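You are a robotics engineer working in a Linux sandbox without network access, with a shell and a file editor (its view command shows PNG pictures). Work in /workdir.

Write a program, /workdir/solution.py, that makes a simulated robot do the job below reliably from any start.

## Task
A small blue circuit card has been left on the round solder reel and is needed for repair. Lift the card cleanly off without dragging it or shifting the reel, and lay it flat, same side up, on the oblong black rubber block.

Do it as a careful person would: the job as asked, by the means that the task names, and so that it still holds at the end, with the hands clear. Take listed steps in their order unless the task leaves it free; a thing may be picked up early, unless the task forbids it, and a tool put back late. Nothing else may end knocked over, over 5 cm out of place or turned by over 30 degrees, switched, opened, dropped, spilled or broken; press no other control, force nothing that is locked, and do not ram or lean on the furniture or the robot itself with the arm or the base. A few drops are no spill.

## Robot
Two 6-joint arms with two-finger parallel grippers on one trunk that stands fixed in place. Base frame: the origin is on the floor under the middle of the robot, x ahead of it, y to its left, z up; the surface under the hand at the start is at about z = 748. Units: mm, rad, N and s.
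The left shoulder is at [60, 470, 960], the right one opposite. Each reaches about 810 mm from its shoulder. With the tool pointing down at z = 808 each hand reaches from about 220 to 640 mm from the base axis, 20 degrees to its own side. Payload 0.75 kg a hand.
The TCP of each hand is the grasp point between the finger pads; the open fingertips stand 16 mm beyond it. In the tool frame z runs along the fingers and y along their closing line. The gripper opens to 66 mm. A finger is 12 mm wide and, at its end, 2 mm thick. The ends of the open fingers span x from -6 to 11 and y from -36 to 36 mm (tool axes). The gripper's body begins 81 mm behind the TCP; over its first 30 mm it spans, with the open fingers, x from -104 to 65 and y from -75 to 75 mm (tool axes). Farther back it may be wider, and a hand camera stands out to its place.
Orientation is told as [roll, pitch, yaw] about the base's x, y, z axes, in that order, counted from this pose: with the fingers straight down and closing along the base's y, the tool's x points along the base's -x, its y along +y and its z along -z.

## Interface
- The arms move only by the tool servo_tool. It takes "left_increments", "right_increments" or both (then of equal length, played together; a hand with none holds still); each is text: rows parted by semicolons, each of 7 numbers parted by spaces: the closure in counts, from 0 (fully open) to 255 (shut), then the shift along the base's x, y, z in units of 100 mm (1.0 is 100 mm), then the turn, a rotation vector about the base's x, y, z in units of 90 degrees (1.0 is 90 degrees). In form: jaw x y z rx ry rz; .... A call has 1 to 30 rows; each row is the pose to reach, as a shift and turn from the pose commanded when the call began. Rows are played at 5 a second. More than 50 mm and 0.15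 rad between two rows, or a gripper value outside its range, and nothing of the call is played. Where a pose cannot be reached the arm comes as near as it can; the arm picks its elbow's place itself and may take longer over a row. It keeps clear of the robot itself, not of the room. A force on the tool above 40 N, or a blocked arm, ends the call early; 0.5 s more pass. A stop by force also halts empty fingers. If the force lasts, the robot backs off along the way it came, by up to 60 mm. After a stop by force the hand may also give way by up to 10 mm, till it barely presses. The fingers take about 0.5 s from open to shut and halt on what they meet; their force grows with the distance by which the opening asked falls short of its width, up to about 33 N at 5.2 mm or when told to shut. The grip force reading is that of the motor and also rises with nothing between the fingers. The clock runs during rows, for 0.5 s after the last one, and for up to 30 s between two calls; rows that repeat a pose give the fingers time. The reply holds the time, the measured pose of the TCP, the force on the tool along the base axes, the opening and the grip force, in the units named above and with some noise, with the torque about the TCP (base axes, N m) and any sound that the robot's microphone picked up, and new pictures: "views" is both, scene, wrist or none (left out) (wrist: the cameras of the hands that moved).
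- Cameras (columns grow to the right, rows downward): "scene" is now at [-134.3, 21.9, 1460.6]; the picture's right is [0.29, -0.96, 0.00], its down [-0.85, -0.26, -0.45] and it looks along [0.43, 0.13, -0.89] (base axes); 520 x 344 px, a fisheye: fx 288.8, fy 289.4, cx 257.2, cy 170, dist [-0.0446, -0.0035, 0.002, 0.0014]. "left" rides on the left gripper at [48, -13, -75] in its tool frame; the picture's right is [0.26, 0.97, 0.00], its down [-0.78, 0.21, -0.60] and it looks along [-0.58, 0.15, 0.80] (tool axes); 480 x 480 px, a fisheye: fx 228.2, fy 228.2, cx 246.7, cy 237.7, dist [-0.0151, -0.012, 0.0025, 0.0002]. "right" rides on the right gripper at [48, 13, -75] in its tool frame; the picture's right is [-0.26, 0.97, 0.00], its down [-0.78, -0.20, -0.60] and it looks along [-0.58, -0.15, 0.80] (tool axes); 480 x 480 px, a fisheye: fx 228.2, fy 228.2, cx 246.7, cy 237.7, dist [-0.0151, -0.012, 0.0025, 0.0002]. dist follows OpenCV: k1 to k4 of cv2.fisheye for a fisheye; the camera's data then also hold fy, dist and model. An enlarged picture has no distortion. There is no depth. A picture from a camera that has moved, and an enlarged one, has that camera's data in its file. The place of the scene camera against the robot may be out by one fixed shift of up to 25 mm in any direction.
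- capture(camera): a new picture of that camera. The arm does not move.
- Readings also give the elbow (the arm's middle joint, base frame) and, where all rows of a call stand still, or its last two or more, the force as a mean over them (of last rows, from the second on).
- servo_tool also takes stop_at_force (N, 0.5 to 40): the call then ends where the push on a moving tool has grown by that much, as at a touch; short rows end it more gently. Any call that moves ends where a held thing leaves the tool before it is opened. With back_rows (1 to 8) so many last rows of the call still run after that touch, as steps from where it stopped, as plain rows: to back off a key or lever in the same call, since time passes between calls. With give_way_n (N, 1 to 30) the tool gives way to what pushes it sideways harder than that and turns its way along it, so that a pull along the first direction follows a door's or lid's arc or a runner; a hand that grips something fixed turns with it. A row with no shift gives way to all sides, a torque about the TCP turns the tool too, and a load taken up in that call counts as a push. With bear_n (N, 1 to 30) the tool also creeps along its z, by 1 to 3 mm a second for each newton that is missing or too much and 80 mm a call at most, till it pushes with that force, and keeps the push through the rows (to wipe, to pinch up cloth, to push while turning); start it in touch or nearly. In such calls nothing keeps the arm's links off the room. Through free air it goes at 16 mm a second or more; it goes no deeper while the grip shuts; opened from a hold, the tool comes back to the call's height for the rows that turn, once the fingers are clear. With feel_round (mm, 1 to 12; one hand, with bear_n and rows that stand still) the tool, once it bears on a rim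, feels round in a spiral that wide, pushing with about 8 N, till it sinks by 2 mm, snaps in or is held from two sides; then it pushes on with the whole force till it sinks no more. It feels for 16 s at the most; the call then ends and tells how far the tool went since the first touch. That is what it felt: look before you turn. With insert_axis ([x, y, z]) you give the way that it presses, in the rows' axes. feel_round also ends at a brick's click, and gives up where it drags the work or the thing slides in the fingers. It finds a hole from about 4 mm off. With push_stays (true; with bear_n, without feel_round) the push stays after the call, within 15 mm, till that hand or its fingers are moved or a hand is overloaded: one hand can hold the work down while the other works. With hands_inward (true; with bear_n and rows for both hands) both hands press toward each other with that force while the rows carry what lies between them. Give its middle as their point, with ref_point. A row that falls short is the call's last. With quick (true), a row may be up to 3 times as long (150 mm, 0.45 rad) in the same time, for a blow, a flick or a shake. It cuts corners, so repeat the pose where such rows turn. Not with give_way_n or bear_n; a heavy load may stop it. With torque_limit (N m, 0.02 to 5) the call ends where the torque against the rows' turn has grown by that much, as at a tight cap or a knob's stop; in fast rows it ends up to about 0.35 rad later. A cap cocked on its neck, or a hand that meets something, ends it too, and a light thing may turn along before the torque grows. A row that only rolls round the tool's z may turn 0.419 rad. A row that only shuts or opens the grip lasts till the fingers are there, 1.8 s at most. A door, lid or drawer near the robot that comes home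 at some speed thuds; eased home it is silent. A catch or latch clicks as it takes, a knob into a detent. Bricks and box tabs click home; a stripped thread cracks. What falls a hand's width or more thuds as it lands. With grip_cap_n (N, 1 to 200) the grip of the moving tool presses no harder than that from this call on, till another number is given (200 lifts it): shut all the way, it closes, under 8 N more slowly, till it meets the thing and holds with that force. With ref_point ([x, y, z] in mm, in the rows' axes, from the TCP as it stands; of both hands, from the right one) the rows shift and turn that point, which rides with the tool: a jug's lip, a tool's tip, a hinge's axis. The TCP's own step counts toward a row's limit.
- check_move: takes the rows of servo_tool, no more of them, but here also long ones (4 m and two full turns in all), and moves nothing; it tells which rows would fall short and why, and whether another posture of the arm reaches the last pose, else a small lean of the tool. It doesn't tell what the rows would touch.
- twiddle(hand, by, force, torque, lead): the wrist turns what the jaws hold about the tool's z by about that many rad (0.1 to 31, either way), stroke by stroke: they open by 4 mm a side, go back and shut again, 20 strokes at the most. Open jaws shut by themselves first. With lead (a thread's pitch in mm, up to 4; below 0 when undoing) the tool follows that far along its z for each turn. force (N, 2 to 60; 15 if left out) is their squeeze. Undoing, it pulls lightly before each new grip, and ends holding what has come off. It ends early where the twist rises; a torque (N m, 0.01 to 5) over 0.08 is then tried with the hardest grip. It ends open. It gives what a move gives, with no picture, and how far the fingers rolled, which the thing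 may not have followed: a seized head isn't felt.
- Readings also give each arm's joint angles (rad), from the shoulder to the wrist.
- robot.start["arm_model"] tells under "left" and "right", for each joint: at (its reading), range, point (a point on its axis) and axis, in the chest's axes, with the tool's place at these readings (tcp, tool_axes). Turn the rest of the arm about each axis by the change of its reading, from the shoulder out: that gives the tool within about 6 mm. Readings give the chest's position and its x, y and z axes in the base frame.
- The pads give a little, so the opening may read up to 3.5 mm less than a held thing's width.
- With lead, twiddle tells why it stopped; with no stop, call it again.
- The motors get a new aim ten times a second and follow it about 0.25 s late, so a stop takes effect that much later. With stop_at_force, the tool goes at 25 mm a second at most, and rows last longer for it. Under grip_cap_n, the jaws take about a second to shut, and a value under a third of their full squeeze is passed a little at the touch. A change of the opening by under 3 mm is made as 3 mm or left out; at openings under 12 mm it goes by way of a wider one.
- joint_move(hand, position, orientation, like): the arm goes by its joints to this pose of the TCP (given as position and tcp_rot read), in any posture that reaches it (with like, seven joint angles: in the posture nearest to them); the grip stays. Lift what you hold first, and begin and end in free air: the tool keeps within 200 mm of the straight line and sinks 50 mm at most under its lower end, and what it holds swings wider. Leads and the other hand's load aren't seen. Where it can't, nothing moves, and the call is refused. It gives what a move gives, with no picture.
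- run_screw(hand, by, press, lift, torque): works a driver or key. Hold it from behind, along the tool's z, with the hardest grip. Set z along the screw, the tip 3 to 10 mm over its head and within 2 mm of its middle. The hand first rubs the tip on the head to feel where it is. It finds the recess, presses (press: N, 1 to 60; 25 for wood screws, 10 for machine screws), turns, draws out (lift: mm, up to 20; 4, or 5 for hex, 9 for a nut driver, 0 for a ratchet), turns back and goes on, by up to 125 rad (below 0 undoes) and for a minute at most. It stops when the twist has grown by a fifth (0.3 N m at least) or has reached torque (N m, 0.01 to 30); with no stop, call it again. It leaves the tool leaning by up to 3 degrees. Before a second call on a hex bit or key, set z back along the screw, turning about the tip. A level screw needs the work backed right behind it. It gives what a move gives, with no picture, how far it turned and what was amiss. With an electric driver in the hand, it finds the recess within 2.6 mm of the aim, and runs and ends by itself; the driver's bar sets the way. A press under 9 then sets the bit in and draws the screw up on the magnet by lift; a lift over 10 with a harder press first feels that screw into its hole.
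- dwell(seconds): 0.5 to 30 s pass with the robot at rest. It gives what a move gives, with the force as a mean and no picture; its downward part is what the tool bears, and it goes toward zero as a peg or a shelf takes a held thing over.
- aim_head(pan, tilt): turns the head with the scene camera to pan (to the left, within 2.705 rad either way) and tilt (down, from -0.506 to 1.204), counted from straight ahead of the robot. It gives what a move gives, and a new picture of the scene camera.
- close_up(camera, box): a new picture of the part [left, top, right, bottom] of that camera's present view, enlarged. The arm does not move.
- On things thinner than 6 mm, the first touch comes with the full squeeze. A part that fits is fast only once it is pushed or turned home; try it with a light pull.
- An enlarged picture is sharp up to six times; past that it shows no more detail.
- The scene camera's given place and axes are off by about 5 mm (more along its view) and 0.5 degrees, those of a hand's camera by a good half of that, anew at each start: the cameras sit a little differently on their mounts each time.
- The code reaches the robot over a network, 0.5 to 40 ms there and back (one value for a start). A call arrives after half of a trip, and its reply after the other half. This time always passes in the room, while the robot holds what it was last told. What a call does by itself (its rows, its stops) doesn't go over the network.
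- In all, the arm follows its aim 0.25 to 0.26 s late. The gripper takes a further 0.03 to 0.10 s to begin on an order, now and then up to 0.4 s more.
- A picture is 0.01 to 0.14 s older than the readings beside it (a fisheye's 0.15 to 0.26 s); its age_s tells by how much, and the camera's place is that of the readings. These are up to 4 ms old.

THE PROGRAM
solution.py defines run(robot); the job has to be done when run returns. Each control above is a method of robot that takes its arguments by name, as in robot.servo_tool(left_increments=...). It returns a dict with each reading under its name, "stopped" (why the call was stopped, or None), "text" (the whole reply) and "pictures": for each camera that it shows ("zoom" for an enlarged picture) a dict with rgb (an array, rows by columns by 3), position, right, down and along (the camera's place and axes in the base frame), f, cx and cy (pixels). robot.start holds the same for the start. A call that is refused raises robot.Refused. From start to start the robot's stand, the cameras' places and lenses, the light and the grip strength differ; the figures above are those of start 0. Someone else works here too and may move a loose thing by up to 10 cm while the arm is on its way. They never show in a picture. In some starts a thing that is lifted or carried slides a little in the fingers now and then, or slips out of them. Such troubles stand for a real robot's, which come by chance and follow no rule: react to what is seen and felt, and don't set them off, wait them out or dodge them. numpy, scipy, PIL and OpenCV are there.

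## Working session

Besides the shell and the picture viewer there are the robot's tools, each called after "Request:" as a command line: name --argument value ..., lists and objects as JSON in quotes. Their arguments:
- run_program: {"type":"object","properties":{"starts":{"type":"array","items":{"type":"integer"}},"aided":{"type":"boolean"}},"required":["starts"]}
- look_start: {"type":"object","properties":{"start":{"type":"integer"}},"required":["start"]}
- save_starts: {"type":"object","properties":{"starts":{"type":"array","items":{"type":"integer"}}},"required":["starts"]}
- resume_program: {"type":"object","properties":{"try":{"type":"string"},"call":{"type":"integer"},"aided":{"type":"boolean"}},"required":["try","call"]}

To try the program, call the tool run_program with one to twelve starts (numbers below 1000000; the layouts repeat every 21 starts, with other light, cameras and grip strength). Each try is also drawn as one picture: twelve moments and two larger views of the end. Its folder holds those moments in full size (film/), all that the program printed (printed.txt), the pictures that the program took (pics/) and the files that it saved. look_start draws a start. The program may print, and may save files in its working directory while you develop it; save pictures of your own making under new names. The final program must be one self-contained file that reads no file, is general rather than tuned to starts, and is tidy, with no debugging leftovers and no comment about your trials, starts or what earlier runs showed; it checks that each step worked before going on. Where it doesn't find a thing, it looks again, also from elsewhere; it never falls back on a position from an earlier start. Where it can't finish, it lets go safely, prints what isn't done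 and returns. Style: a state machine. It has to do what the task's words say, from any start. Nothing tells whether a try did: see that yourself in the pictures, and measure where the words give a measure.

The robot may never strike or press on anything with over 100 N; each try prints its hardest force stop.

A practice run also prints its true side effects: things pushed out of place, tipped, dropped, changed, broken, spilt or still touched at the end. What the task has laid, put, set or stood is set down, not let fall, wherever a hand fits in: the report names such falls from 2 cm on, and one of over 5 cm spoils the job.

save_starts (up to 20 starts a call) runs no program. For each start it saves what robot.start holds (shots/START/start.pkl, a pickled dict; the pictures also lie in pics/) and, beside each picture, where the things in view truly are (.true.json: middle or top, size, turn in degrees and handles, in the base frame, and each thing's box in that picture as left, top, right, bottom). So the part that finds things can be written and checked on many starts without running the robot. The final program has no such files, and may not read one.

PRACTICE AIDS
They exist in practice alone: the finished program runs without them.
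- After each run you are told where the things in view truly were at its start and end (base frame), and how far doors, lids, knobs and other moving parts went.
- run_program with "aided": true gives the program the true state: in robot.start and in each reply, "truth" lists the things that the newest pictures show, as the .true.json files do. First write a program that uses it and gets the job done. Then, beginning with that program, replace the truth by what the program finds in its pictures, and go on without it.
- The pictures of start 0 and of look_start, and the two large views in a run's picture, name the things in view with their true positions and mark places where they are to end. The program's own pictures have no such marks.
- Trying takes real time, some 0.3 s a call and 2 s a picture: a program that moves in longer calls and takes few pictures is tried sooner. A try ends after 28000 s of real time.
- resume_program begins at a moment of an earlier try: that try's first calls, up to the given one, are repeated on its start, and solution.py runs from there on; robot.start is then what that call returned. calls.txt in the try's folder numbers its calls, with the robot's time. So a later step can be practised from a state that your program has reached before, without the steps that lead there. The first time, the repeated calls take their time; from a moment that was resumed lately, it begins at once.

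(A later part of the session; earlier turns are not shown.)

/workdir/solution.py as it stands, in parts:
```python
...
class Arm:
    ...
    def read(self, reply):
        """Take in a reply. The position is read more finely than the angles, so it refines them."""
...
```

View /workdir/v/a.png

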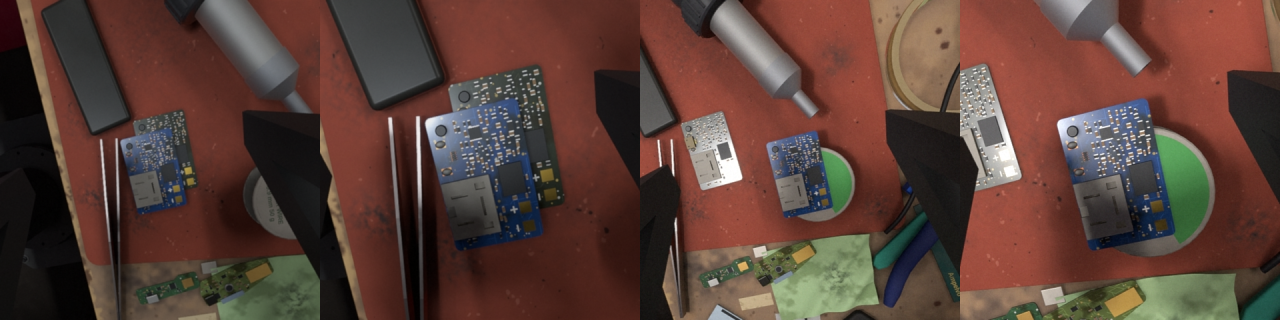

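Request:
run_program --starts '[1084,2085,3086,4087,5088,6089,7090,8091]'

```text
start 1084: the program ran to its end; ended at 101 s after 81 calls; force stops 0; side effects: none; picture: runs/032_start1084/film.png
truly, at the start (base frame, mm): blue spare phone board middle [430.0, -16.0, 788.0], turned -92.0 degrees; black hard rubber block middle [335.0, 75.0, 766.0], turned -80.0 degrees; solder reel middle [437.0, -24.0, 775.0], turned -90.0 degrees; zoom knob middle [345.0, 265.0, 947.0], turned to 60.0 degrees (shut 0.0, open 240.0); microscope head middle [376.0, 260.0, 939.0], slid to -0.3 (shut -20.0, open 30.0); ring lamp dial middle [328.0, 267.0, 866.0], turned to 0.0 degrees (shut 0.0, open 180.0); hot-air gun middle [378.0, 139.0, 789.0], turned -61.0 degrees; focus knob middle [515.0, 241.0, 863.0], turned to -3.2 degrees (shut -200.0, open 300.0); lid middle [376.0, 327.0, 787.0], turned -90.0 degrees; microscope middle [425.0, 349.0, 895.0], turned -98.0 degrees; green tip cleaner tin middle [376.0, 327.0, 781.0], turned -90.0 degrees; small phone display middle [344.0, -128.0, 761.0], turned -136.0 degrees; gold screwdriver middle [373.0, -139.0, 767.0], turned -9.0 degrees; steel tweezers leaf middle [323.0, -45.0, 767.0], turned to -0.0 degrees (shut 0.0, open 4.0); red silicone mat middle [400.0, 52.0, 761.0], turned -90.0 degrees; syringe plunger middle [400.0, -148.0, 780.0], slid to 0.0 (shut 0.0, open 45.0)
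truly, at the end (base frame, mm): blue spare phone board middle [334.0, 78.0, 772.0], turned -80.0 degrees; black hard rubber block middle [335.0, 77.0, 766.0], turned -79.0 degrees; solder reel middle [434.0, -22.0, 775.0], turned -90.0 degrees; hot-air gun middle [380.0, 137.0, 789.0], turned -61.0 degrees; burnt charging port middle [358.0, 23.0, 765.0], turned -89.0 degrees; red silicone mat middle [400.0, 52.0, 761.0], turned -90.0 degrees; phone board middle [370.0, 13.0, 764.0], turned -89.0 degrees; microscope head middle [376.0, 260.0, 939.0], slid to -0.3 (shut -20.0, open 30.0); zoom knob middle [345.0, 265.0, 947.0], turned to 60.0 degrees (shut 0.0, open 240.0); steel tweezers leaf middle [323.0, -45.0, 767.0], turned to -0.0 degrees (shut 0.0, open 4.0); steel tweezers middle [330.0, -36.0, 767.0], turned 77.0 degrees; ring lamp dial middle [328.0, 267.0, 866.0], turned to 0.0 degrees (shut 0.0, open 180.0); small shield can middle [385.0, -65.0, 761.0], turned -90.0 degrees; narrow charging board middle [355.0, -76.0, 762.0], turned -171.0 degrees; scrap microphone board middle [401.0, -78.0, 763.0], turned -162.0 degrees; cream paper strip middle [371.0, -104.0, 760.0], its own corners [[358.0, -99.0, 760.0], [358.0, -109.0, 760.0], [384.0, -109.0, 760.0], [384.0, -99.0, 760.0]], 100% lying open
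truly, parts that move: zoom knob turns from 0 (shut) to 240 (open) degrees: 60 at the start, 60 to 60 on the way, 60 at the end; microscope head slides from -20 (shut) to 30 (open) mm: -0.3 at the start, -0.3 to -0.3 on the way, -0.3 at the end; ring lamp dial turns from 0 (shut) to 180 (open) degrees: 0 at the start, 0 to 0 on the way, 0 at the end; focus knob turns from -200 (shut) to 300 (open) degrees: -3.2 at the start, -3.2 to -3.2 on the way, -3.2 at the end; steel tweezers leaf turns from 0 (shut) to 4 (open) degrees: -0 at the start, -0 to -0 on the way, -0 at the end; syringe plunger slides from 0 (shut) to 45 (open) mm: 0 at the start, 0 to 0 on the way, 0 at the end
FIND_BLOCK was halted: stopped in row 10 (right hand): the held thing left the tool; the commanded pose is now the measured one
The card lies flat on the block.

start 2085: the program ran to its end; ended at 68 s after 55 calls; force stops 0; side effects: none; picture: runs/032_start2085/film.png
truly, at the start (base frame, mm): blue spare phone board middle [479.0, -16.0, 788.0], turned -92.0 degrees; black hard rubber block middle [385.0, 75.0, 766.0], turned -80.0 degrees; solder reel middle [487.0, -24.0, 775.0], turned -90.0 degrees; zoom knob middle [395.0, 265.0, 947.0], turned to 60.0 degrees (shut 0.0, open 240.0); microscope head middle [426.0, 260.0, 939.0], slid to -0.3 (shut -20.0, open 30.0); syringe plunger middle [450.0, -148.0, 780.0], slid to 0.0 (shut 0.0, open 45.0); gold screwdriver middle [423.0, -139.0, 767.0], turned -9.0 degrees; grey rubber boot middle [412.0, -158.0, 762.0], turned -115.0 degrees; small phone display middle [394.0, -128.0, 761.0], turned -136.0 degrees; cream paper strip middle [421.0, -104.0, 760.0], its own corners [[408.0, -99.0, 760.0], [408.0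, -109.0, 760.0], [434.0, -109.0, 760.0], [434.0, -99.0, 760.0]], 100% lying open; paper scrap middle [449.0, -128.0, 760.0], its own corners [[433.0, -117.0, 760.0], [431.0, -134.0, 760.0], [465.0, -138.0, 760.0], [467.0, -121.0, 760.0]], 100% lying open; narrow charging board middle [405.0, -76.0, 762.0], turned -171.0 degrees; flux syringe middle [518.0, -153.0, 776.0], turned 175.0 degrees; ring lamp dial middle [378.0, 267.0, 866.0], turned to 0.0 degrees (shut 0.0, open 180.0); black speaker box middle [491.0, -145.0, 764.0], turned -90.0 degrees; scrap microphone board middle [451.0, -78.0, 763.0], turned -162.0 degrees
truly, at the end (base frame, mm): blue spare phone board middle [385.0, 74.0, 772.0], turned -80.0 degrees; black hard rubber block middle [385.0, 75.0, 766.0], turned -80.0 degrees; solder reel middle [487.0, -24.0, 775.0], turned -90.0 degrees; hot-air gun middle [429.0, 138.0, 789.0], turned -61.0 degrees; burnt charging port middle [408.0, 24.0, 765.0], turned -89.0 degrees; phone board middle [421.0, 14.0, 764.0], turned -89.0 degrees; red silicone mat middle [450.0, 52.0, 761.0], turned -90.0 degrees; steel tweezers leaf middle [373.0, -45.0, 767.0], turned to -0.0 degrees (shut 0.0, open 4.0); steel tweezers middle [380.0, -36.0, 767.0], turned 77.0 degrees; zoom knob middle [395.0, 265.0, 947.0], turned to 60.0 degrees (shut 0.0, open 240.0); microscope head middle [426.0, 260.0, 939.0], slid to -0.3 (shut -20.0, open 30.0); ring lamp dial middle [378.0, 267.0, 866.0], turned to 0.0 degrees (shut 0.0, open 180.0); small shield can middle [435.0, -66.0, 761.0], turned -90.0 degrees; narrow charging board middle [405.0, -76.0, 762.0], turned -171.0 degrees; scrap microphone board middle [451.0, -78.0, 763.0], turned -162.0 degrees; cream paper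 strip middle [421.0, -104.0, 760.0], its own corners [[408.0, -99.0, 760.0], [408.0, -109.0, 760.0], [434.0, -109.0, 760.0], [434.0, -99.0, 760.0]], 100% lying open
truly, parts that move: zoom knob turns from 0 (shut) to 240 (open) degrees: 60 at the start, 60 to 60 on the way, 60 at the end; microscope head slides from -20 (shut) to 30 (open) mm: -0.3 at the start, -0.3 to -0.3 on the way, -0.3 at the end; syringe plunger slides from 0 (shut) to 45 (open) mm: 0 at the start, 0 to 0 on the way, 0 at the end; ring lamp dial turns from 0 (shut) to 180 (open) degrees: 0 at the start, 0 to 0 on the way, 0 at the end; steel tweezers leaf turns from 0 (shut) to 4 (open) degrees: -0 at the start, -0 to -0 on the way, -0 at the end
The card lies flat on the block.

start 3086: the program ran to its end; ended at 64 s after 51 calls; force stops 0; side effects: none; picture: runs/032_start3086/film.png
truly, at the start (base frame, mm): blue spare phone board middle [430.0, -16.0, 788.0], turned -92.0 degrees; black hard rubber block middle [335.0, 75.0, 766.0], turned -80.0 degrees; solder reel middle [437.0, -24.0, 775.0], turned -90.0 degrees; zoom knob middle [345.0, 265.0, 947.0], turned to 60.0 degrees (shut 0.0, open 240.0); microscope head middle [375.0, 260.0, 939.0], slid to -0.3 (shut -20.0, open 30.0); ring lamp dial middle [328.0, 267.0, 866.0], turned to 0.0 degrees (shut 0.0, open 180.0); focus knob middle [515.0, 241.0, 863.0], turned to -3.2 degrees (shut -200.0, open 300.0); hot-air gun middle [378.0, 139.0, 789.0], turned -61.0 degrees; microscope middle [425.0, 349.0, 895.0], turned -98.0 degrees; syringe plunger middle [400.0, -148.0, 780.0], slid to 0.0 (shut 0.0, open 45.0); gold screwdriver middle [373.0, -139.0, 767.0], turned -9.0 degrees; small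 phone display middle [344.0, -128.0, 761.0], turned -136.0 degrees; steel tweezers middle [330.0, -36.0, 767.0], turned 77.0 degrees; steel tweezers leaf middle [323.0, -45.0, 767.0], turned to -0.0 degrees (shut 0.0, open 4.0); grey rubber boot middle [362.0, -157.0, 762.0], turned -115.0 degrees; narrow charging board middle [355.0, -76.0, 762.0], turned -171.0 degrees
truly, at the end (base frame, mm): blue spare phone board middle [334.0, 76.0, 772.0], turned -80.0 degrees; black hard rubber block middle [335.0, 75.0, 766.0], turned -80.0 degrees; solder reel middle [437.0, -24.0, 775.0], turned -90.0 degrees; hot-air gun middle [379.0, 138.0, 789.0], turned -61.0 degrees; burnt charging port middle [358.0, 24.0, 765.0], turned -89.0 degrees; red silicone mat middle [400.0, 52.0, 761.0], turned -90.0 degrees; phone board middle [371.0, 14.0, 764.0], turned -89.0 degrees; zoom knob middle [345.0, 265.0, 947.0], turned to 60.0 degrees (shut 0.0, open 240.0); microscope head middle [375.0, 260.0, 939.0], slid to -0.3 (shut -20.0, open 30.0); steel tweezers leaf middle [323.0, -45.0, 767.0], turned to -0.0 degrees (shut 0.0, open 4.0); steel tweezers middle [330.0, -36.0, 767.0], turned 77.0 degrees; small shield can middle [385.0, -65.0, 761.0], turned -90.0 degrees; narrow charging board middle [355.0, -76.0, 762.0], turned -171.0 degrees; scrap microphone board middle [401.0, -78.0, 763.0], turned -162.0 degrees; cream paper strip middle [371.0, -104.0, 760.0], its own corners [[358.0, -99.0, 760.0], [358.0, -109.0, 760.0], [384.0, -109.0, 760.0], [384.0, -99.0, 760.0]], 100% lying open; focus knob middle [515.0, 241.0, 863.0], turned to -3.2 degrees (shut -200.0, open 300.0)
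truly, parts that move: zoom knob turns from 0 (shut) to 240 (open) degrees: 60 at the start, 60 to 60 on the way, 60 at the end; microscope head slides from -20 (shut) to 30 (open) mm: -0.3 at the start, -0.3 to -0.3 on the way, -0.3 at the end; ring lamp dial turns from 0 (shut) to 180 (open) degrees: 0 at the start, 0 to 0 on the way, 0 at the end; focus knob turns from -200 (shut) to 300 (open) degrees: -3.2 at the start, -3.2 to -3.2 on the way, -3.2 at the end; syringe plunger slides from 0 (shut) to 45 (open) mm: 0 at the start, 0 to 0 on the way, 0 at the end; steel tweezers leaf turns from 0 (shut) to 4 (open) degrees: -0 at the start, -0 to -0 on the way, -0 at the end
The card lies flat on the block.

start 4087: the program ran to its end; ended at 67 s after 55 calls; force stops 0; side effects: none; picture: runs/032_start4087/film.png
truly, at the start (base frame, mm): blue spare phone board middle [430.0, -16.0, 788.0], turned -92.0 degrees; black hard rubber block middle [335.0, 75.0, 766.0], turned -80.0 degrees; solder reel middle [437.0, -24.0, 775.0], turned -90.0 degrees; zoom knob middle [345.0, 265.0, 947.0], turned to 60.0 degrees (shut 0.0, open 240.0); microscope head middle [376.0, 260.0, 939.0], slid to -0.3 (shut -20.0, open 30.0); syringe plunger middle [400.0, -148.0, 780.0], slid to 0.0 (shut 0.0, open 45.0); gold screwdriver middle [373.0, -139.0, 767.0], turned -9.0 degrees; flux syringe middle [468.0, -153.0, 776.0], turned 175.0 degrees; grey rubber boot middle [362.0, -157.0, 762.0], turned -115.0 degrees; paper scrap middle [399.0, -128.0, 760.0], its own corners [[383.0, -117.0, 760.0], [381.0, -134.0, 760.0], [415.0, -138.0, 760.0], [417.0, -121.0, 760.0]], 100% lying open; black speaker box middle [441.0, -145.0, 764.0], turned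 -90.0 degrees; small phone display middle [344.0, -128.0, 761.0], turned -136.0 degrees; cream paper strip middle [371.0, -104.0, 760.0], its own corners [[358.0, -99.0, 760.0], [358.0, -109.0, 760.0], [384.0, -109.0, 760.0], [384.0, -99.0, 760.0]], 100% lying open; green wiping cloth middle [425.0, -94.0, 764.0], its own corners [[386.0, -66.0, 762.0], [387.0, -124.0, 763.0], [461.0, -120.0, 768.0], [464.0, -68.0, 768.0]], 93% lying open; scrap microphone board middle [401.0, -78.0, 763.0], turned -162.0 degrees; narrow charging board middle [355.0, -76.0, 762.0], turned -171.0 degrees
truly, at the end (base frame, mm): blue spare phone board middle [334.0, 74.0, 772.0], turned -79.0 degrees; black hard rubber block middle [335.0, 75.0, 766.0], turned -80.0 degrees; solder reel middle [437.0, -24.0, 775.0], turned -90.0 degrees; hot-air gun middle [379.0, 138.0, 789.0], turned -61.0 degrees; burnt charging port middle [358.0, 24.0, 765.0], turned -89.0 degrees; red silicone mat middle [400.0, 52.0, 761.0], turned -90.0 degrees; phone board middle [371.0, 14.0, 764.0], turned -89.0 degrees; microscope head middle [376.0, 260.0, 939.0], slid to -0.3 (shut -20.0, open 30.0); zoom knob middle [345.0, 265.0, 947.0], turned to 60.0 degrees (shut 0.0, open 240.0); ring lamp dial middle [328.0, 267.0, 866.0], turned to 0.0 degrees (shut 0.0, open 180.0); steel tweezers leaf middle [323.0, -45.0, 767.0], turned to -0.0 degrees (shut 0.0, open 4.0); steel tweezers middle [330.0, -36.0, 767.0], turned 77.0 degrees; small shield can middle [385.0, -65.0, 761.0], turned -90.0 degrees; narrow charging board middle [355.0, -76.0, 762.0], turned -171.0 degrees; scrap microphone board middle [401.0, -78.0, 763.0], turned -162.0 degrees; focus knob middle [515.0, 241.0, 863.0], turned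 to -3.2 degrees (shut -200.0, open 300.0)
truly, parts that move: zoom knob turns from 0 (shut) to 240 (open) degrees: 60 at the start, 60 to 60 on the way, 60 at the end; microscope head slides from -20 (shut) to 30 (open) mm: -0.3 at the start, -0.3 to -0.3 on the way, -0.3 at the end; syringe plunger slides from 0 (shut) to 45 (open) mm: 0 at the start, 0 to 0 on the way, 0 at the end; ring lamp dial turns from 0 (shut) to 180 (open) degrees: 0 at the start, 0 to 0 on the way, 0 at the end; focus knob turns from -200 (shut) to 300 (open) degrees: -3.2 at the start, -3.2 to -3.2 on the way, -3.2 at the end; steel tweezers leaf turns from 0 (shut) to 4 (open) degrees: -0 at the start, -0 to -0 on the way, -0 at the end
The card lies flat on the block.

start 5088: the program ran to its end; ended at 131 s after 101 calls; force stops 0; side effects: none; picture: runs/032_start5088/film.png
truly, at the start (base frame, mm): blue spare phone board middle [479.0, -16.0, 788.0], turned -92.0 degrees; black hard rubber block middle [385.0, 75.0, 766.0], turned -80.0 degrees; solder reel middle [487.0, -24.0, 775.0], turned -90.0 degrees; zoom knob middle [395.0, 265.0, 947.0], turned to 60.0 degrees (shut 0.0, open 240.0); microscope head middle [426.0, 260.0, 939.0], slid to -0.3 (shut -20.0, open 30.0); ring lamp dial middle [378.0, 267.0, 866.0], turned to 0.0 degrees (shut 0.0, open 180.0); syringe plunger middle [450.0, -148.0, 780.0], slid to 0.0 (shut 0.0, open 45.0); hot-air gun middle [428.0, 139.0, 789.0], turned -61.0 degrees; gold screwdriver middle [423.0, -139.0, 767.0], turned -9.0 degrees; grey rubber boot middle [412.0, -158.0, 762.0], turned -115.0 degrees; small phone display middle [394.0, -128.0, 761.0], turned -136.0 degrees; cream paper strip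 middle [421.0, -104.0, 760.0], its own corners [[408.0, -99.0, 760.0], [408.0, -109.0, 760.0], [434.0, -109.0, 760.0], [434.0, -99.0, 760.0]], 100% lying open; paper scrap middle [449.0, -128.0, 760.0], its own corners [[433.0, -117.0, 760.0], [431.0, -134.0, 760.0], [465.0, -138.0, 760.0], [467.0, -121.0, 760.0]], 100% lying open; flux syringe middle [518.0, -153.0, 776.0], turned 175.0 degrees; narrow charging board middle [405.0, -76.0, 762.0], turned -171.0 degrees; black speaker box middle [491.0, -145.0, 764.0], turned -90.0 degrees
truly, at the end (base frame, mm): blue spare phone board middle [384.0, 76.0, 772.0], turned -80.0 degrees; black hard rubber block middle [385.0, 75.0, 766.0], turned -80.0 degrees; solder reel middle [485.0, -22.0, 775.0], turned -90.0 degrees; burnt charging port middle [410.0, 24.0, 765.0], turned -90.0 degrees; hot-air gun middle [430.0, 137.0, 789.0], turned -61.0 degrees; phone board middle [422.0, 14.0, 764.0], turned -90.0 degrees; red silicone mat middle [450.0, 52.0, 761.0], turned -90.0 degrees; steel tweezers leaf middle [373.0, -45.0, 767.0], turned to -0.0 degrees (shut 0.0, open 4.0); steel tweezers middle [380.0, -36.0, 767.0], turned 77.0 degrees; microscope head middle [426.0, 260.0, 939.0], slid to -0.3 (shut -20.0, open 30.0); zoom knob middle [395.0, 265.0, 947.0], turned to 60.0 degrees (shut 0.0, open 240.0); ring lamp dial middle [378.0, 267.0, 866.0], turned to 0.0 degrees (shut 0.0, open 180.0); small shield can middle [435.0, -66.0, 761.0], turned -90.0 degrees; narrow charging board middle [405.0, -76.0, 762.0], turned -171.0 degrees; scrap microphone board middle [451.0, -78.0, 763.0], turned -162.0 degrees; cream paper strip middle [421.0, -104.0, 760.0], its own corners [[408.0, -99.0, 760.0], [408.0,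 -109.0, 760.0], [434.0, -109.0, 760.0], [434.0, -99.0, 760.0]], 100% lying open
truly, parts that move: zoom knob turns from 0 (shut) to 240 (open) degrees: 60 at the start, 60 to 60 on the way, 60 at the end; microscope head slides from -20 (shut) to 30 (open) mm: -0.3 at the start, -0.3 to -0.3 on the way, -0.3 at the end; ring lamp dial turns from 0 (shut) to 180 (open) degrees: 0 at the start, 0 to 0 on the way, 0 at the end; syringe plunger slides from 0 (shut) to 45 (open) mm: 0 at the start, 0 to 0 on the way, 0 at the end; steel tweezers leaf turns from 0 (shut) to 4 (open) degrees: -0 at the start, -0 to -0 on the way, -0 at the end
FIND_BLOCK was halted: stopped in row 8 (right hand): the held thing left the tool; the commanded pose is now the measured one
LIFT was halted: stopped in row 8 (right hand): the held thing left the tool; the commanded pose is now the measured one
The card lies flat on the block.

start 6089: the program ran to its end; ended at 61 s after 49 calls; force stops 0; side effects: none; picture: runs/032_start6089/film.png
truly, at the start (base frame, mm): blue spare phone board middle [429.0, -16.0, 788.0], turned -92.0 degrees; black hard rubber block middle [335.0, 75.0, 766.0], turned -80.0 degrees; solder reel middle [437.0, -24.0, 775.0], turned -90.0 degrees; zoom knob middle [345.0, 265.0, 945.0], turned to 60.0 degrees (shut 0.0, open 240.0); microscope head middle [376.0, 260.0, 937.0], slid to -2.3 (shut -20.0, open 30.0); ring lamp dial middle [328.0, 267.0, 864.0], turned to 0.0 degrees (shut 0.0, open 180.0); steel tweezers middle [330.0, -36.0, 767.0], turned 77.0 degrees; steel tweezers leaf middle [323.0, -45.0, 767.0], turned to -0.0 degrees (shut 0.0, open 4.0); narrow charging board middle [355.0, -76.0, 762.0],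 turned -171.0 degrees; syringe plunger middle [400.0, -148.0, 780.0], slid to 0.0 (shut 0.0, open 45.0); gold screwdriver middle [373.0, -139.0, 767.0], turned -9.0 degrees; small phone display middle [344.0, -128.0, 761.0], turned -136.0 degrees; cream paper strip middle [371.0, -104.0, 760.0], its own corners [[358.0, -99.0, 760.0], [358.0, -109.0, 760.0], [384.0, -109.0, 760.0], [384.0, -99.0, 760.0]], 100% lying open; small shield can middle [385.0, -65.0, 761.0], turned -90.0 degrees; scrap microphone board middle [401.0, -78.0, 763.0], turned -162.0 degrees; grey rubber boot middle [362.0, -157.0, 762.0], turned -115.0 degrees
truly, at the end (base frame, mm): blue spare phone board middle [335.0, 76.0, 772.0], turned -80.0 degrees; black hard rubber block middle [335.0, 75.0, 766.0], turned -80.0 degrees; solder reel middle [437.0, -24.0, 775.0], turned -90.0 degrees; hot-air gun middle [379.0, 138.0, 789.0], turned -61.0 degrees; burnt charging port middle [358.0, 24.0, 765.0], turned -89.0 degrees; red silicone mat middle [400.0, 52.0, 761.0], turned -90.0 degrees; phone board middle [371.0, 14.0, 764.0], turned -89.0 degrees; microscope head middle [376.0, 260.0, 937.0], slid to -2.3 (shut -20.0, open 30.0); zoom knob middle [345.0, 265.0, 945.0], turned to 60.0 degrees (shut 0.0, open 240.0); ring lamp dial middle [328.0, 267.0, 864.0], turned to 0.0 degrees (shut 0.0, open 180.0); steel tweezers leaf middle [323.0, -45.0, 767.0], turned to -0.0 degrees (shut 0.0, open 4.0); steel tweezers middle [330.0, -36.0, 767.0], turned 77.0 degrees; small shield can middle [385.0, -65.0, 761.0], turned -90.0 degrees; narrow charging board middle [355.0, -76.0, 762.0], turned -171.0 degrees; scrap microphone board middle [401.0, -78.0, 763.0], turned -162.0 degrees; focus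 knob middle [515.0, 241.0, 863.0], turned to -22.5 degrees (shut -200.0, open 300.0)
truly, parts that move: zoom knob turns from 0 (shut) to 240 (open) degrees: 60 at the start, 60 to 60 on the way, 60 at the end; microscope head slides from -20 (shut) to 30 (open) mm: -2.3 at the start, -2.3 to -2.3 on the way, -2.3 at the end; ring lamp dial turns from 0 (shut) to 180 (open) degrees: 0 at the start, 0 to 0 on the way, 0 at the end; steel tweezers leaf turns from 0 (shut) to 4 (open) degrees: -0 at the start, -0 to -0 on the way, -0 at the end; syringe plunger slides from 0 (shut) to 45 (open) mm: 0 at the start, 0 to 0 on the way, 0 at the end; focus knob turns from -200 (shut) to 300 (open) degrees: -22.5 at the start, -22.5 to -22.5 on the way, -22.5 at the end
The card lies flat on the block.

start 7090: the program ran to its end; ended at 62 s after 49 calls; force stops 0; side effects: none; picture: runs/032_start7090/film.png
truly, at the start (base frame, mm): blue spare phone board middle [430.0, -16.0, 788.0], turned -92.0 degrees; black hard rubber block middle [335.0, 75.0, 766.0], turned -80.0 degrees; solder reel middle [437.0, -24.0, 775.0], turned -90.0 degrees; zoom knob middle [345.0, 265.0, 947.0], turned to 60.0 degrees (shut 0.0, open 240.0); microscope head middle [376.0, 260.0, 939.0], slid to -0.3 (shut -20.0, open 30.0); syringe plunger middle [400.0, -148.0, 780.0], slid to 0.0 (shut 0.0, open 45.0); gold screwdriver middle [373.0, -139.0, 767.0], turned -9.0 degrees; small phone display middle [344.0, -128.0, 761.0], turned -136.0 degrees; cream paper strip middle [371.0, -104.0, 760.0], its own corners [[358.0, -99.0, 760.0], [358.0, -109.0, 760.0], [384.0, -109.0, 760.0], [384.0, -99.0, 760.0]], 100% lying open; narrow charging board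 middle [355.0, -76.0, 762.0], turned -171.0 degrees; steel tweezers middle [330.0, -36.0, 767.0], turned 77.0 degrees; grey rubber boot middle [362.0, -157.0, 762.0], turned -115.0 degrees; steel tweezers leaf middle [323.0, -45.0, 767.0], turned to -0.0 degrees (shut 0.0, open 4.0); scrap microphone board middle [401.0, -78.0, 763.0], turned -162.0 degrees; paper scrap middle [399.0, -128.0, 760.0], its own corners [[383.0, -117.0, 760.0], [381.0, -134.0, 760.0], [415.0, -138.0, 760.0], [417.0, -121.0, 760.0]], 100% lying open; green wiping cloth middle [425.0, -94.0, 764.0], its own corners [[386.0, -66.0, 762.0], [387.0, -124.0, 763.0], [461.0, -120.0, 768.0], [464.0, -68.0, 768.0]], 93% lying open
truly, at the end (base frame, mm): blue spare phone board middle [333.0, 76.0, 772.0], turned -80.0 degrees; black hard rubber block middle [335.0, 75.0, 766.0], turned -80.0 degrees; solder reel middle [437.0, -24.0, 775.0], turned -90.0 degrees; hot-air gun middle [379.0, 138.0, 789.0], turned -61.0 degrees; burnt charging port middle [358.0, 24.0, 765.0], turned -89.0 degrees; red silicone mat middle [400.0, 52.0, 761.0], turned -90.0 degrees; phone board middle [371.0, 14.0, 764.0], turned -89.0 degrees; microscope head middle [376.0, 260.0, 939.0], slid to -0.3 (shut -20.0, open 30.0); zoom knob middle [345.0, 265.0, 947.0], turned to 60.0 degrees (shut 0.0, open 240.0); ring lamp dial middle [328.0, 267.0, 866.0], turned to 0.0 degrees (shut 0.0, open 180.0); steel tweezers leaf middle [323.0, -45.0, 767.0], turned to -0.0 degrees (shut 0.0, open 4.0); steel tweezers middle [330.0, -36.0, 767.0], turned 77.0 degrees; narrow charging board middle [355.0, -76.0, 762.0], turned -171.0 degrees; scrap microphone board middle [401.0, -78.0, 763.0], turned -162.0 degrees;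 focus knob middle [515.0, 241.0, 863.0], turned to -3.2 degrees (shut -200.0, open 300.0); cream paper strip middle [371.0, -104.0, 760.0], its own corners [[358.0, -99.0, 760.0], [358.0, -109.0, 760.0], [384.0, -109.0, 760.0], [384.0, -99.0, 760.0]], 100% lying open
truly, parts that move: zoom knob turns from 0 (shut) to 240 (open) degrees: 60 at the start, 60 to 60 on the way, 60 at the end; microscope head slides from -20 (shut) to 30 (open) mm: -0.3 at the start, -0.3 to -0.3 on the way, -0.3 at the end; syringe plunger slides from 0 (shut) to 45 (open) mm: 0 at the start, 0 to 0 on the way, 0 at the end; steel tweezers leaf turns from 0 (shut) to 4 (open) degrees: -0 at the start, -0 to -0 on the way, -0 at the end; focus knob turns from -200 (shut) to 300 (open) degrees: -3.2 at the start, -3.2 to -3.2 on the way, -3.2 at the end; ring lamp dial turns from 0 (shut) to 180 (open) degrees: 0 at the start, 0 to 0 on the way, 0 at the end
The card lies flat on the block.

start 8091: the program ran to its end; ended at 61 s after 49 calls; force stops 0; side effects: none; picture: runs/032_start8091/film.png
truly, at the start (base frame, mm): blue spare phone board middle [479.0, -16.0, 788.0], turned -92.0 degrees; black hard rubber block middle [385.0, 75.0, 766.0], turned -80.0 degrees; solder reel middle [487.0, -24.0, 775.0], turned -90.0 degrees; zoom knob middle [395.0, 265.0, 947.0], turned to 60.0 degrees (shut 0.0, open 240.0); microscope head middle [425.0, 260.0, 939.0], slid to -0.3 (shut -20.0, open 30.0); ring lamp dial middle [378.0, 267.0, 866.0], turned to 0.0 degrees (shut 0.0, open 180.0); steel tweezers leaf middle [373.0, -45.0, 767.0], turned to -0.0 degrees (shut 0.0, open 4.0); steel tweezers middle [380.0, -36.0, 767.0], turned 77.0 degrees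; small phone display middle [394.0, -128.0, 761.0], turned -136.0 degrees; gold screwdriver middle [423.0, -139.0, 767.0], turned -9.0 degrees; syringe plunger middle [450.0, -148.0, 780.0], slid to 0.0 (shut 0.0, open 45.0); narrow charging board middle [405.0, -76.0, 762.0], turned -171.0 degrees; cream paper strip middle [421.0, -104.0, 760.0], its own corners [[408.0, -99.0, 760.0], [408.0, -109.0, 760.0], [434.0, -109.0, 760.0], [434.0, -99.0, 760.0]], 100% lying open; scrap microphone board middle [451.0, -78.0, 763.0], turned -162.0 degrees; paper scrap middle [449.0, -128.0, 760.0], its own corners [[433.0, -117.0, 760.0], [431.0, -134.0, 760.0], [465.0, -138.0, 760.0], [467.0, -121.0, 760.0]], 100% lying open; green wiping cloth middle [475.0, -94.0, 764.0], its own corners [[436.0, -66.0, 762.0], [437.0, -124.0, 763.0], [511.0, -120.0, 768.0], [514.0, -68.0, 768.0]], 93% lying open
truly, at the end (base frame, mm): blue spare phone board middle [385.0, 75.0, 772.0], turned -79.0 degrees; black hard rubber block middle [385.0, 75.0, 766.0], turned -80.0 degrees; solder reel middle [487.0, -24.0, 775.0], turned -90.0 degrees; hot-air gun middle [429.0, 138.0, 789.0], turned -61.0 degrees; burnt charging port middle [408.0, 24.0, 765.0], turned -89.0 degrees; phone board middle [421.0, 14.0, 764.0], turned -89.0 degrees; red silicone mat middle [450.0, 52.0, 761.0], turned -90.0 degrees; microscope head middle [425.0, 260.0, 939.0], slid to -0.3 (shut -20.0, open 30.0); zoom knob middle [395.0, 265.0, 947.0], turned to 60.0 degrees (shut 0.0, open 240.0); steel tweezers leaf middle [373.0, -45.0, 767.0], turned to -0.0 degrees (shut 0.0, open 4.0); steel tweezers middle [380.0, -36.0, 767.0], turned 77.0 degrees; ring lamp dial middle [378.0, 267.0, 866.0], turned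 to 0.0 degrees (shut 0.0, open 180.0); small shield can middle [435.0, -65.0, 761.0], turned -90.0 degrees; narrow charging board middle [405.0, -76.0, 762.0], turned -171.0 degrees; scrap microphone board middle [451.0, -78.0, 763.0], turned -162.0 degrees; cream paper strip middle [421.0, -104.0, 760.0], its own corners [[408.0, -99.0, 760.0], [408.0, -109.0, 760.0], [434.0, -109.0, 760.0], [434.0, -99.0, 760.0]], 100% lying open
truly, parts that move: zoom knob turns from 0 (shut) to 240 (open) degrees: 60 at the start, 60 to 60 on the way, 60 at the end; microscope head slides from -20 (shut) to 30 (open) mm: -0.3 at the start, -0.3 to -0.3 on the way, -0.3 at the end; ring lamp dial turns from 0 (shut) to 180 (open) degrees: 0 at the start, 0 to 0 on the way, 0 at the end; steel tweezers leaf turns from 0 (shut) to 4 (open) degrees: -0 at the start, -0 to -0 on the way, -0 at the end; syringe plunger slides from 0 (shut) to 45 (open) mm: 0 at the start, 0 to 0 on the way, 0 at the end
The card lies flat on the block.
```

```bash
cd /workdir; ls runs | tail -25; ls runs/032_start1084 runs/032_start1084/pics | head -60; wc -l solution.py; python -c "import ast;ast.parse(open('solution.py').read());print('ok')"
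```

```text
029_start7
030_start1
030_start4
030_start5
030_start6
031_start72
031_start73
031_start74
031_start75
031_start76
031_start77
031_start78
031_start79
031_start80
031_start81
031_start82
031_start83
032_start1084
032_start2085
032_start3086
032_start4087
032_start5088
032_start6089
032_start7090
032_start8091
runs/032_start1084:
calls.txt
film
film.png
pics
printed.txt
solution.py

runs/032_start1084/pics:
000_left.json
000_left.png
000_right.json
000_right.png
000_scene.json
000_scene.png
003_scene.json
003_scene.png
004_zoom.json
004_zoom.png
006_zoom.json
006_zoom.png
009_zoom.json
009_zoom.png
011_zoom.json
011_zoom.png
012_zoom.json
012_zoom.png
013_right.json
013_right.png
014_zoom.json
014_zoom.png
018_zoom.json
018_zoom.png
020_zoom.json
020_zoom.png
021_zoom.json
021_zoom.png
024_zoom.json
024_zoom.png
026_zoom.json
026_zoom.png
028_zoom.json
028_zoom.png
032_zoom.json
032_zoom.png
036_zoom.json
036_zoom.png
043_zoom.json
043_zoom.png
046_zoom.json
046_zoom.png
048_zoom.json
048_zoom.png
049_right.json
049_right.png
050_zoom.json
050_zoom.png
054_zoom.json
054_zoom.png
056_zoom.json
1167 solution.py
ok
```

```bash
cd /workdir; for d in runs/031_* runs/032_*; do cmp -s $d/solution.py solution.py && echo "$d same" || echo "$d DIFF"; done
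python - <<'E'
import glob
from PIL import Image, ImageDraw
ds=sorted(glob.glob('runs/032_start*'))
W=400
M=Image.new('RGB',(W*4,W*2))
for i,d in enumerate(ds):
    f=sorted(glob.glob(d+'/pics/*zoom.png'))[-1]
    im=Image.open(f).convert('RGB'); im.thumbnail((W,W))
    ImageDraw.Draw(im).text((4,4),d[5:]+' '+f.split('/')[-1],fill=(255,255,0))
    M.paste(im,((i%4)*W,(i//4)*W))
M.save('/workdir/m032_end.png')
E
for d in runs/032_start1084 runs/032_start5088; do echo == $d; cat $d/printed.txt | tail -20; done
```

```text
runs/031_start72 same
runs/031_start73 same
runs/031_start74 same
runs/031_start75 same
runs/031_start76 same
runs/031_start77 same
runs/031_start78 same
runs/031_start79 same
runs/031_start80 same
runs/031_start81 same
runs/031_start82 same
runs/031_start83 same
runs/032_start1084 same
runs/032_start2085 same
runs/032_start3086 same
runs/032_start4087 same
runs/032_start5088 same
runs/032_start6089 same
runs/032_start7090 same
runs/032_start8091 same
== runs/032_start1084
FIND_BLOCK was halted: stopped in row 10 (right hand): the held thing left the tool; the commanded pose is now the measured one
The card lies flat on the block.
== runs/032_start5088
FIND_BLOCK was halted: stopped in row 8 (right hand): the held thing left the tool; the commanded pose is now the measured one
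LIFT was halted: stopped in row 8 (right hand): the held thing left the tool; the commanded pose is now the measured one
The card lies flat on the block.
```

View /workdir/m032_end.png

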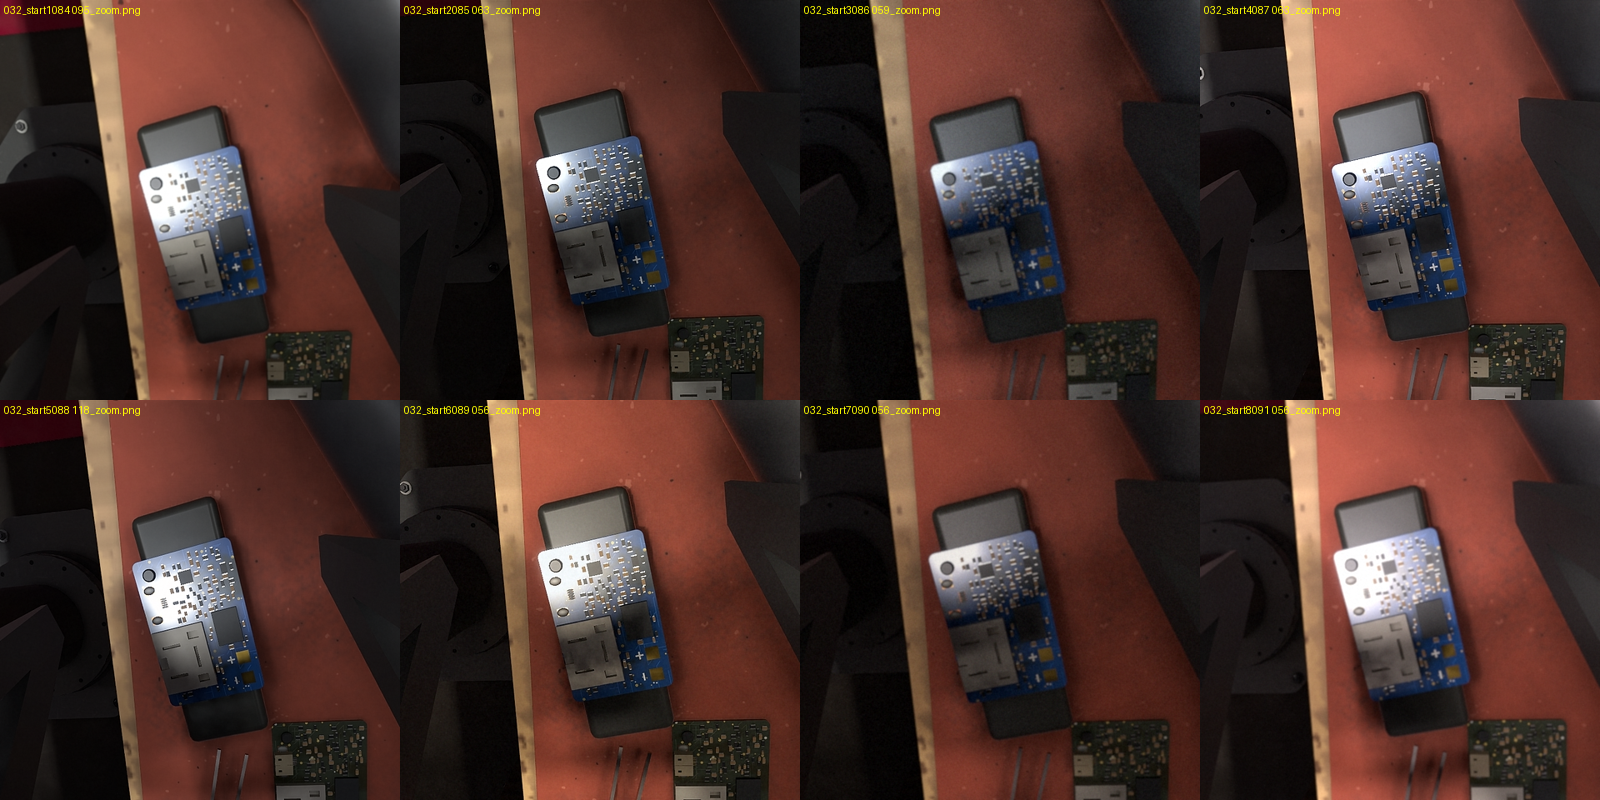

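```bash
cd /workdir; for d in runs/032_start1084 runs/032_start5088; do echo == $d; cut -c1-170 $d/calls.txt; done
```

```text
== runs/032_start1084
1 1.7 s servo_tool
2 2.6 s joint_move
3 4.0 s aim_head
4 4.0 s close_up
5 6.5 s joint_move
6 6.5 s close_up
7 9.9 s servo_tool
8 9.9 s close_up
9 12.9 s servo_tool
10 12.9 s close_up
11 13.1 s close_up
12 13.3 s capture
13 14.4 s close_up
14 17.3 s servo_tool
15 19.6 s servo_tool
16 19.7 s close_up
17 22.0 s servo_tool
18 22.0 s close_up
19 22.1 s close_up
20 24.6 s servo_tool
21 24.6 s close_up
22 26.6 s servo_tool
23 26.6 s close_up
24 28.6 s servo_tool
25 28.6 s close_up
26 29.7 s servo_tool
27 31.1 s servo_tool
28 31.1 s close_up
29 33.4 s servo_tool
30 35.5 s servo_tool
31 35.5 s close_up
32 38.4 s servo_tool
33 39.5 s servo_tool
34 42.3 s servo_tool
35 43.4 s servo_tool
36 44.3 s joint_move
37 44.3 s close_up
38 47.8 s servo_tool
39 47.8 s close_up
40 50.7 s servo_tool
41 50.7 s close_up
42 50.9 s capture
43 51.7 s close_up
44 54.8 s servo_tool
45 57.3 s servo_tool
46 57.3 s close_up
47 59.6 s servo_tool
48 59.6 s close_up
49 61.8 s servo_tool
50 61.8 s close_up
51 61.9 s close_up
52 64.4 s servo_tool
53 64.4 s close_up
54 66.4 s servo_tool
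55 66.4 s close_up
56 67.5 s servo_tool
57 68.8 s servo_tool
58 68.8 s close_up
59 71.2 s servo_tool
60 74.1 s servo_tool
61 74.1 s close_up
62 76.3 s servo_tool
63 76.3 s close_up
64 76.3 s capture
65 77.3 s close_up
66 80.3 s servo_tool
67 80.3 s close_up
68 83.4 s servo_tool
69 83.4 s close_up
70 85.8 s servo_tool
71 85.8 s close_up
72 88.2 s servo_tool
73 88.2 s close_up
74 90.7 s servo_tool
75 90.7 s close_up
76 92.0 s servo_tool
77 94.3 s servo_tool
78 96.6 s servo_tool
79 97.7 s servo_tool
80 97.7 s close_up
81 101.0 s servo_tool
== runs/032_start5088
1 1.8 s servo_tool
2 3.0 s joint_move
3 4.2 s aim_head
4 4.2 s close_up
5 7.0 s joint_move
6 7.0 s close_up
7 10.5 s servo_tool
8 10.5 s close_up
9 13.6 s servo_tool
10 13.6 s close_up
11 13.8 s close_up
12 14.0 s capture
13 15.1 s close_up
14 17.9 s servo_tool
15 20.3 s servo_tool
16 20.3 s close_up
17 22.7 s servo_tool
18 22.7 s close_up
19 22.8 s close_up
20 25.1 s servo_tool
21 25.2 s close_up
22 26.4 s servo_tool
23 27.5 s servo_tool
24 27.5 s close_up
25 29.9 s servo_tool
26 32.0 s servo_tool
27 32.0 s close_up
28 34.8 s servo_tool
29 35.9 s servo_tool
30 38.6 s servo_tool
31 40.2 s servo_tool
32 41.2 s joint_move
33 41.3 s close_up
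34 44.9 s servo_tool
35 44.9 s close_up
36 47.5 s servo_tool
37 47.5 s close_up
38 47.6 s capture
39 48.7 s close_up
40 51.5 s servo_tool
41 53.8 s servo_tool
42 53.9 s close_up
43 56.2 s servo_tool
44 56.2 s close_up
45 58.2 s servo_tool
46 58.2 s close_up
47 58.3 s close_up
48 60.7 s servo_tool
49 60.7 s close_up
50 61.9 s servo_tool
51 63.2 s servo_tool
52 63.2 s close_up
53 65.6 s servo_tool
54 68.2 s servo_tool
55 69.8 s servo_tool
56 72.5 s servo_tool
57 73.7 s servo_tool
58 74.7 s joint_move
59 74.7 s close_up
60 78.2 s servo_tool
61 78.2 s close_up
62 81.0 s servo_tool
63 81.0 s close_up
64 81.2 s capture
65 82.2 s close_up
66 85.1 s servo_tool
67 87.5 s servo_tool
68 87.5 s close_up
69 89.9 s servo_tool
70 89.9 s close_up
71 90.0 s close_up
72 92.3 s servo_tool
73 92.3 s close_up
74 94.3 s servo_tool
75 94.3 s close_up
76 95.5 s servo_tool
77 96.7 s servo_tool
78 96.7 s close_up
79 99.0 s servo_tool
80 102.0 s servo_tool
81 102.0 s close_up
82 104.4 s servo_tool
83 104.4 s close_up
84 104.5 s capture
85 105.5 s close_up
86 108.3 s servo_tool
87 108.3 s close_up
88 111.2 s servo_tool
89 111.2 s close_up
90 113.6 s servo_tool
91 113.7 s close_up
92 116.1 s servo_tool
93 116.1 s close_up
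94 118.6 s servo_tool
95 118.6 s close_up
96 120.7 s servo_tool
97 123.1 s servo_tool
98 125.4 s servo_tool
99 127.4 s servo_tool
100 127.4 s close_up
101 130.7 s servo_tool
```

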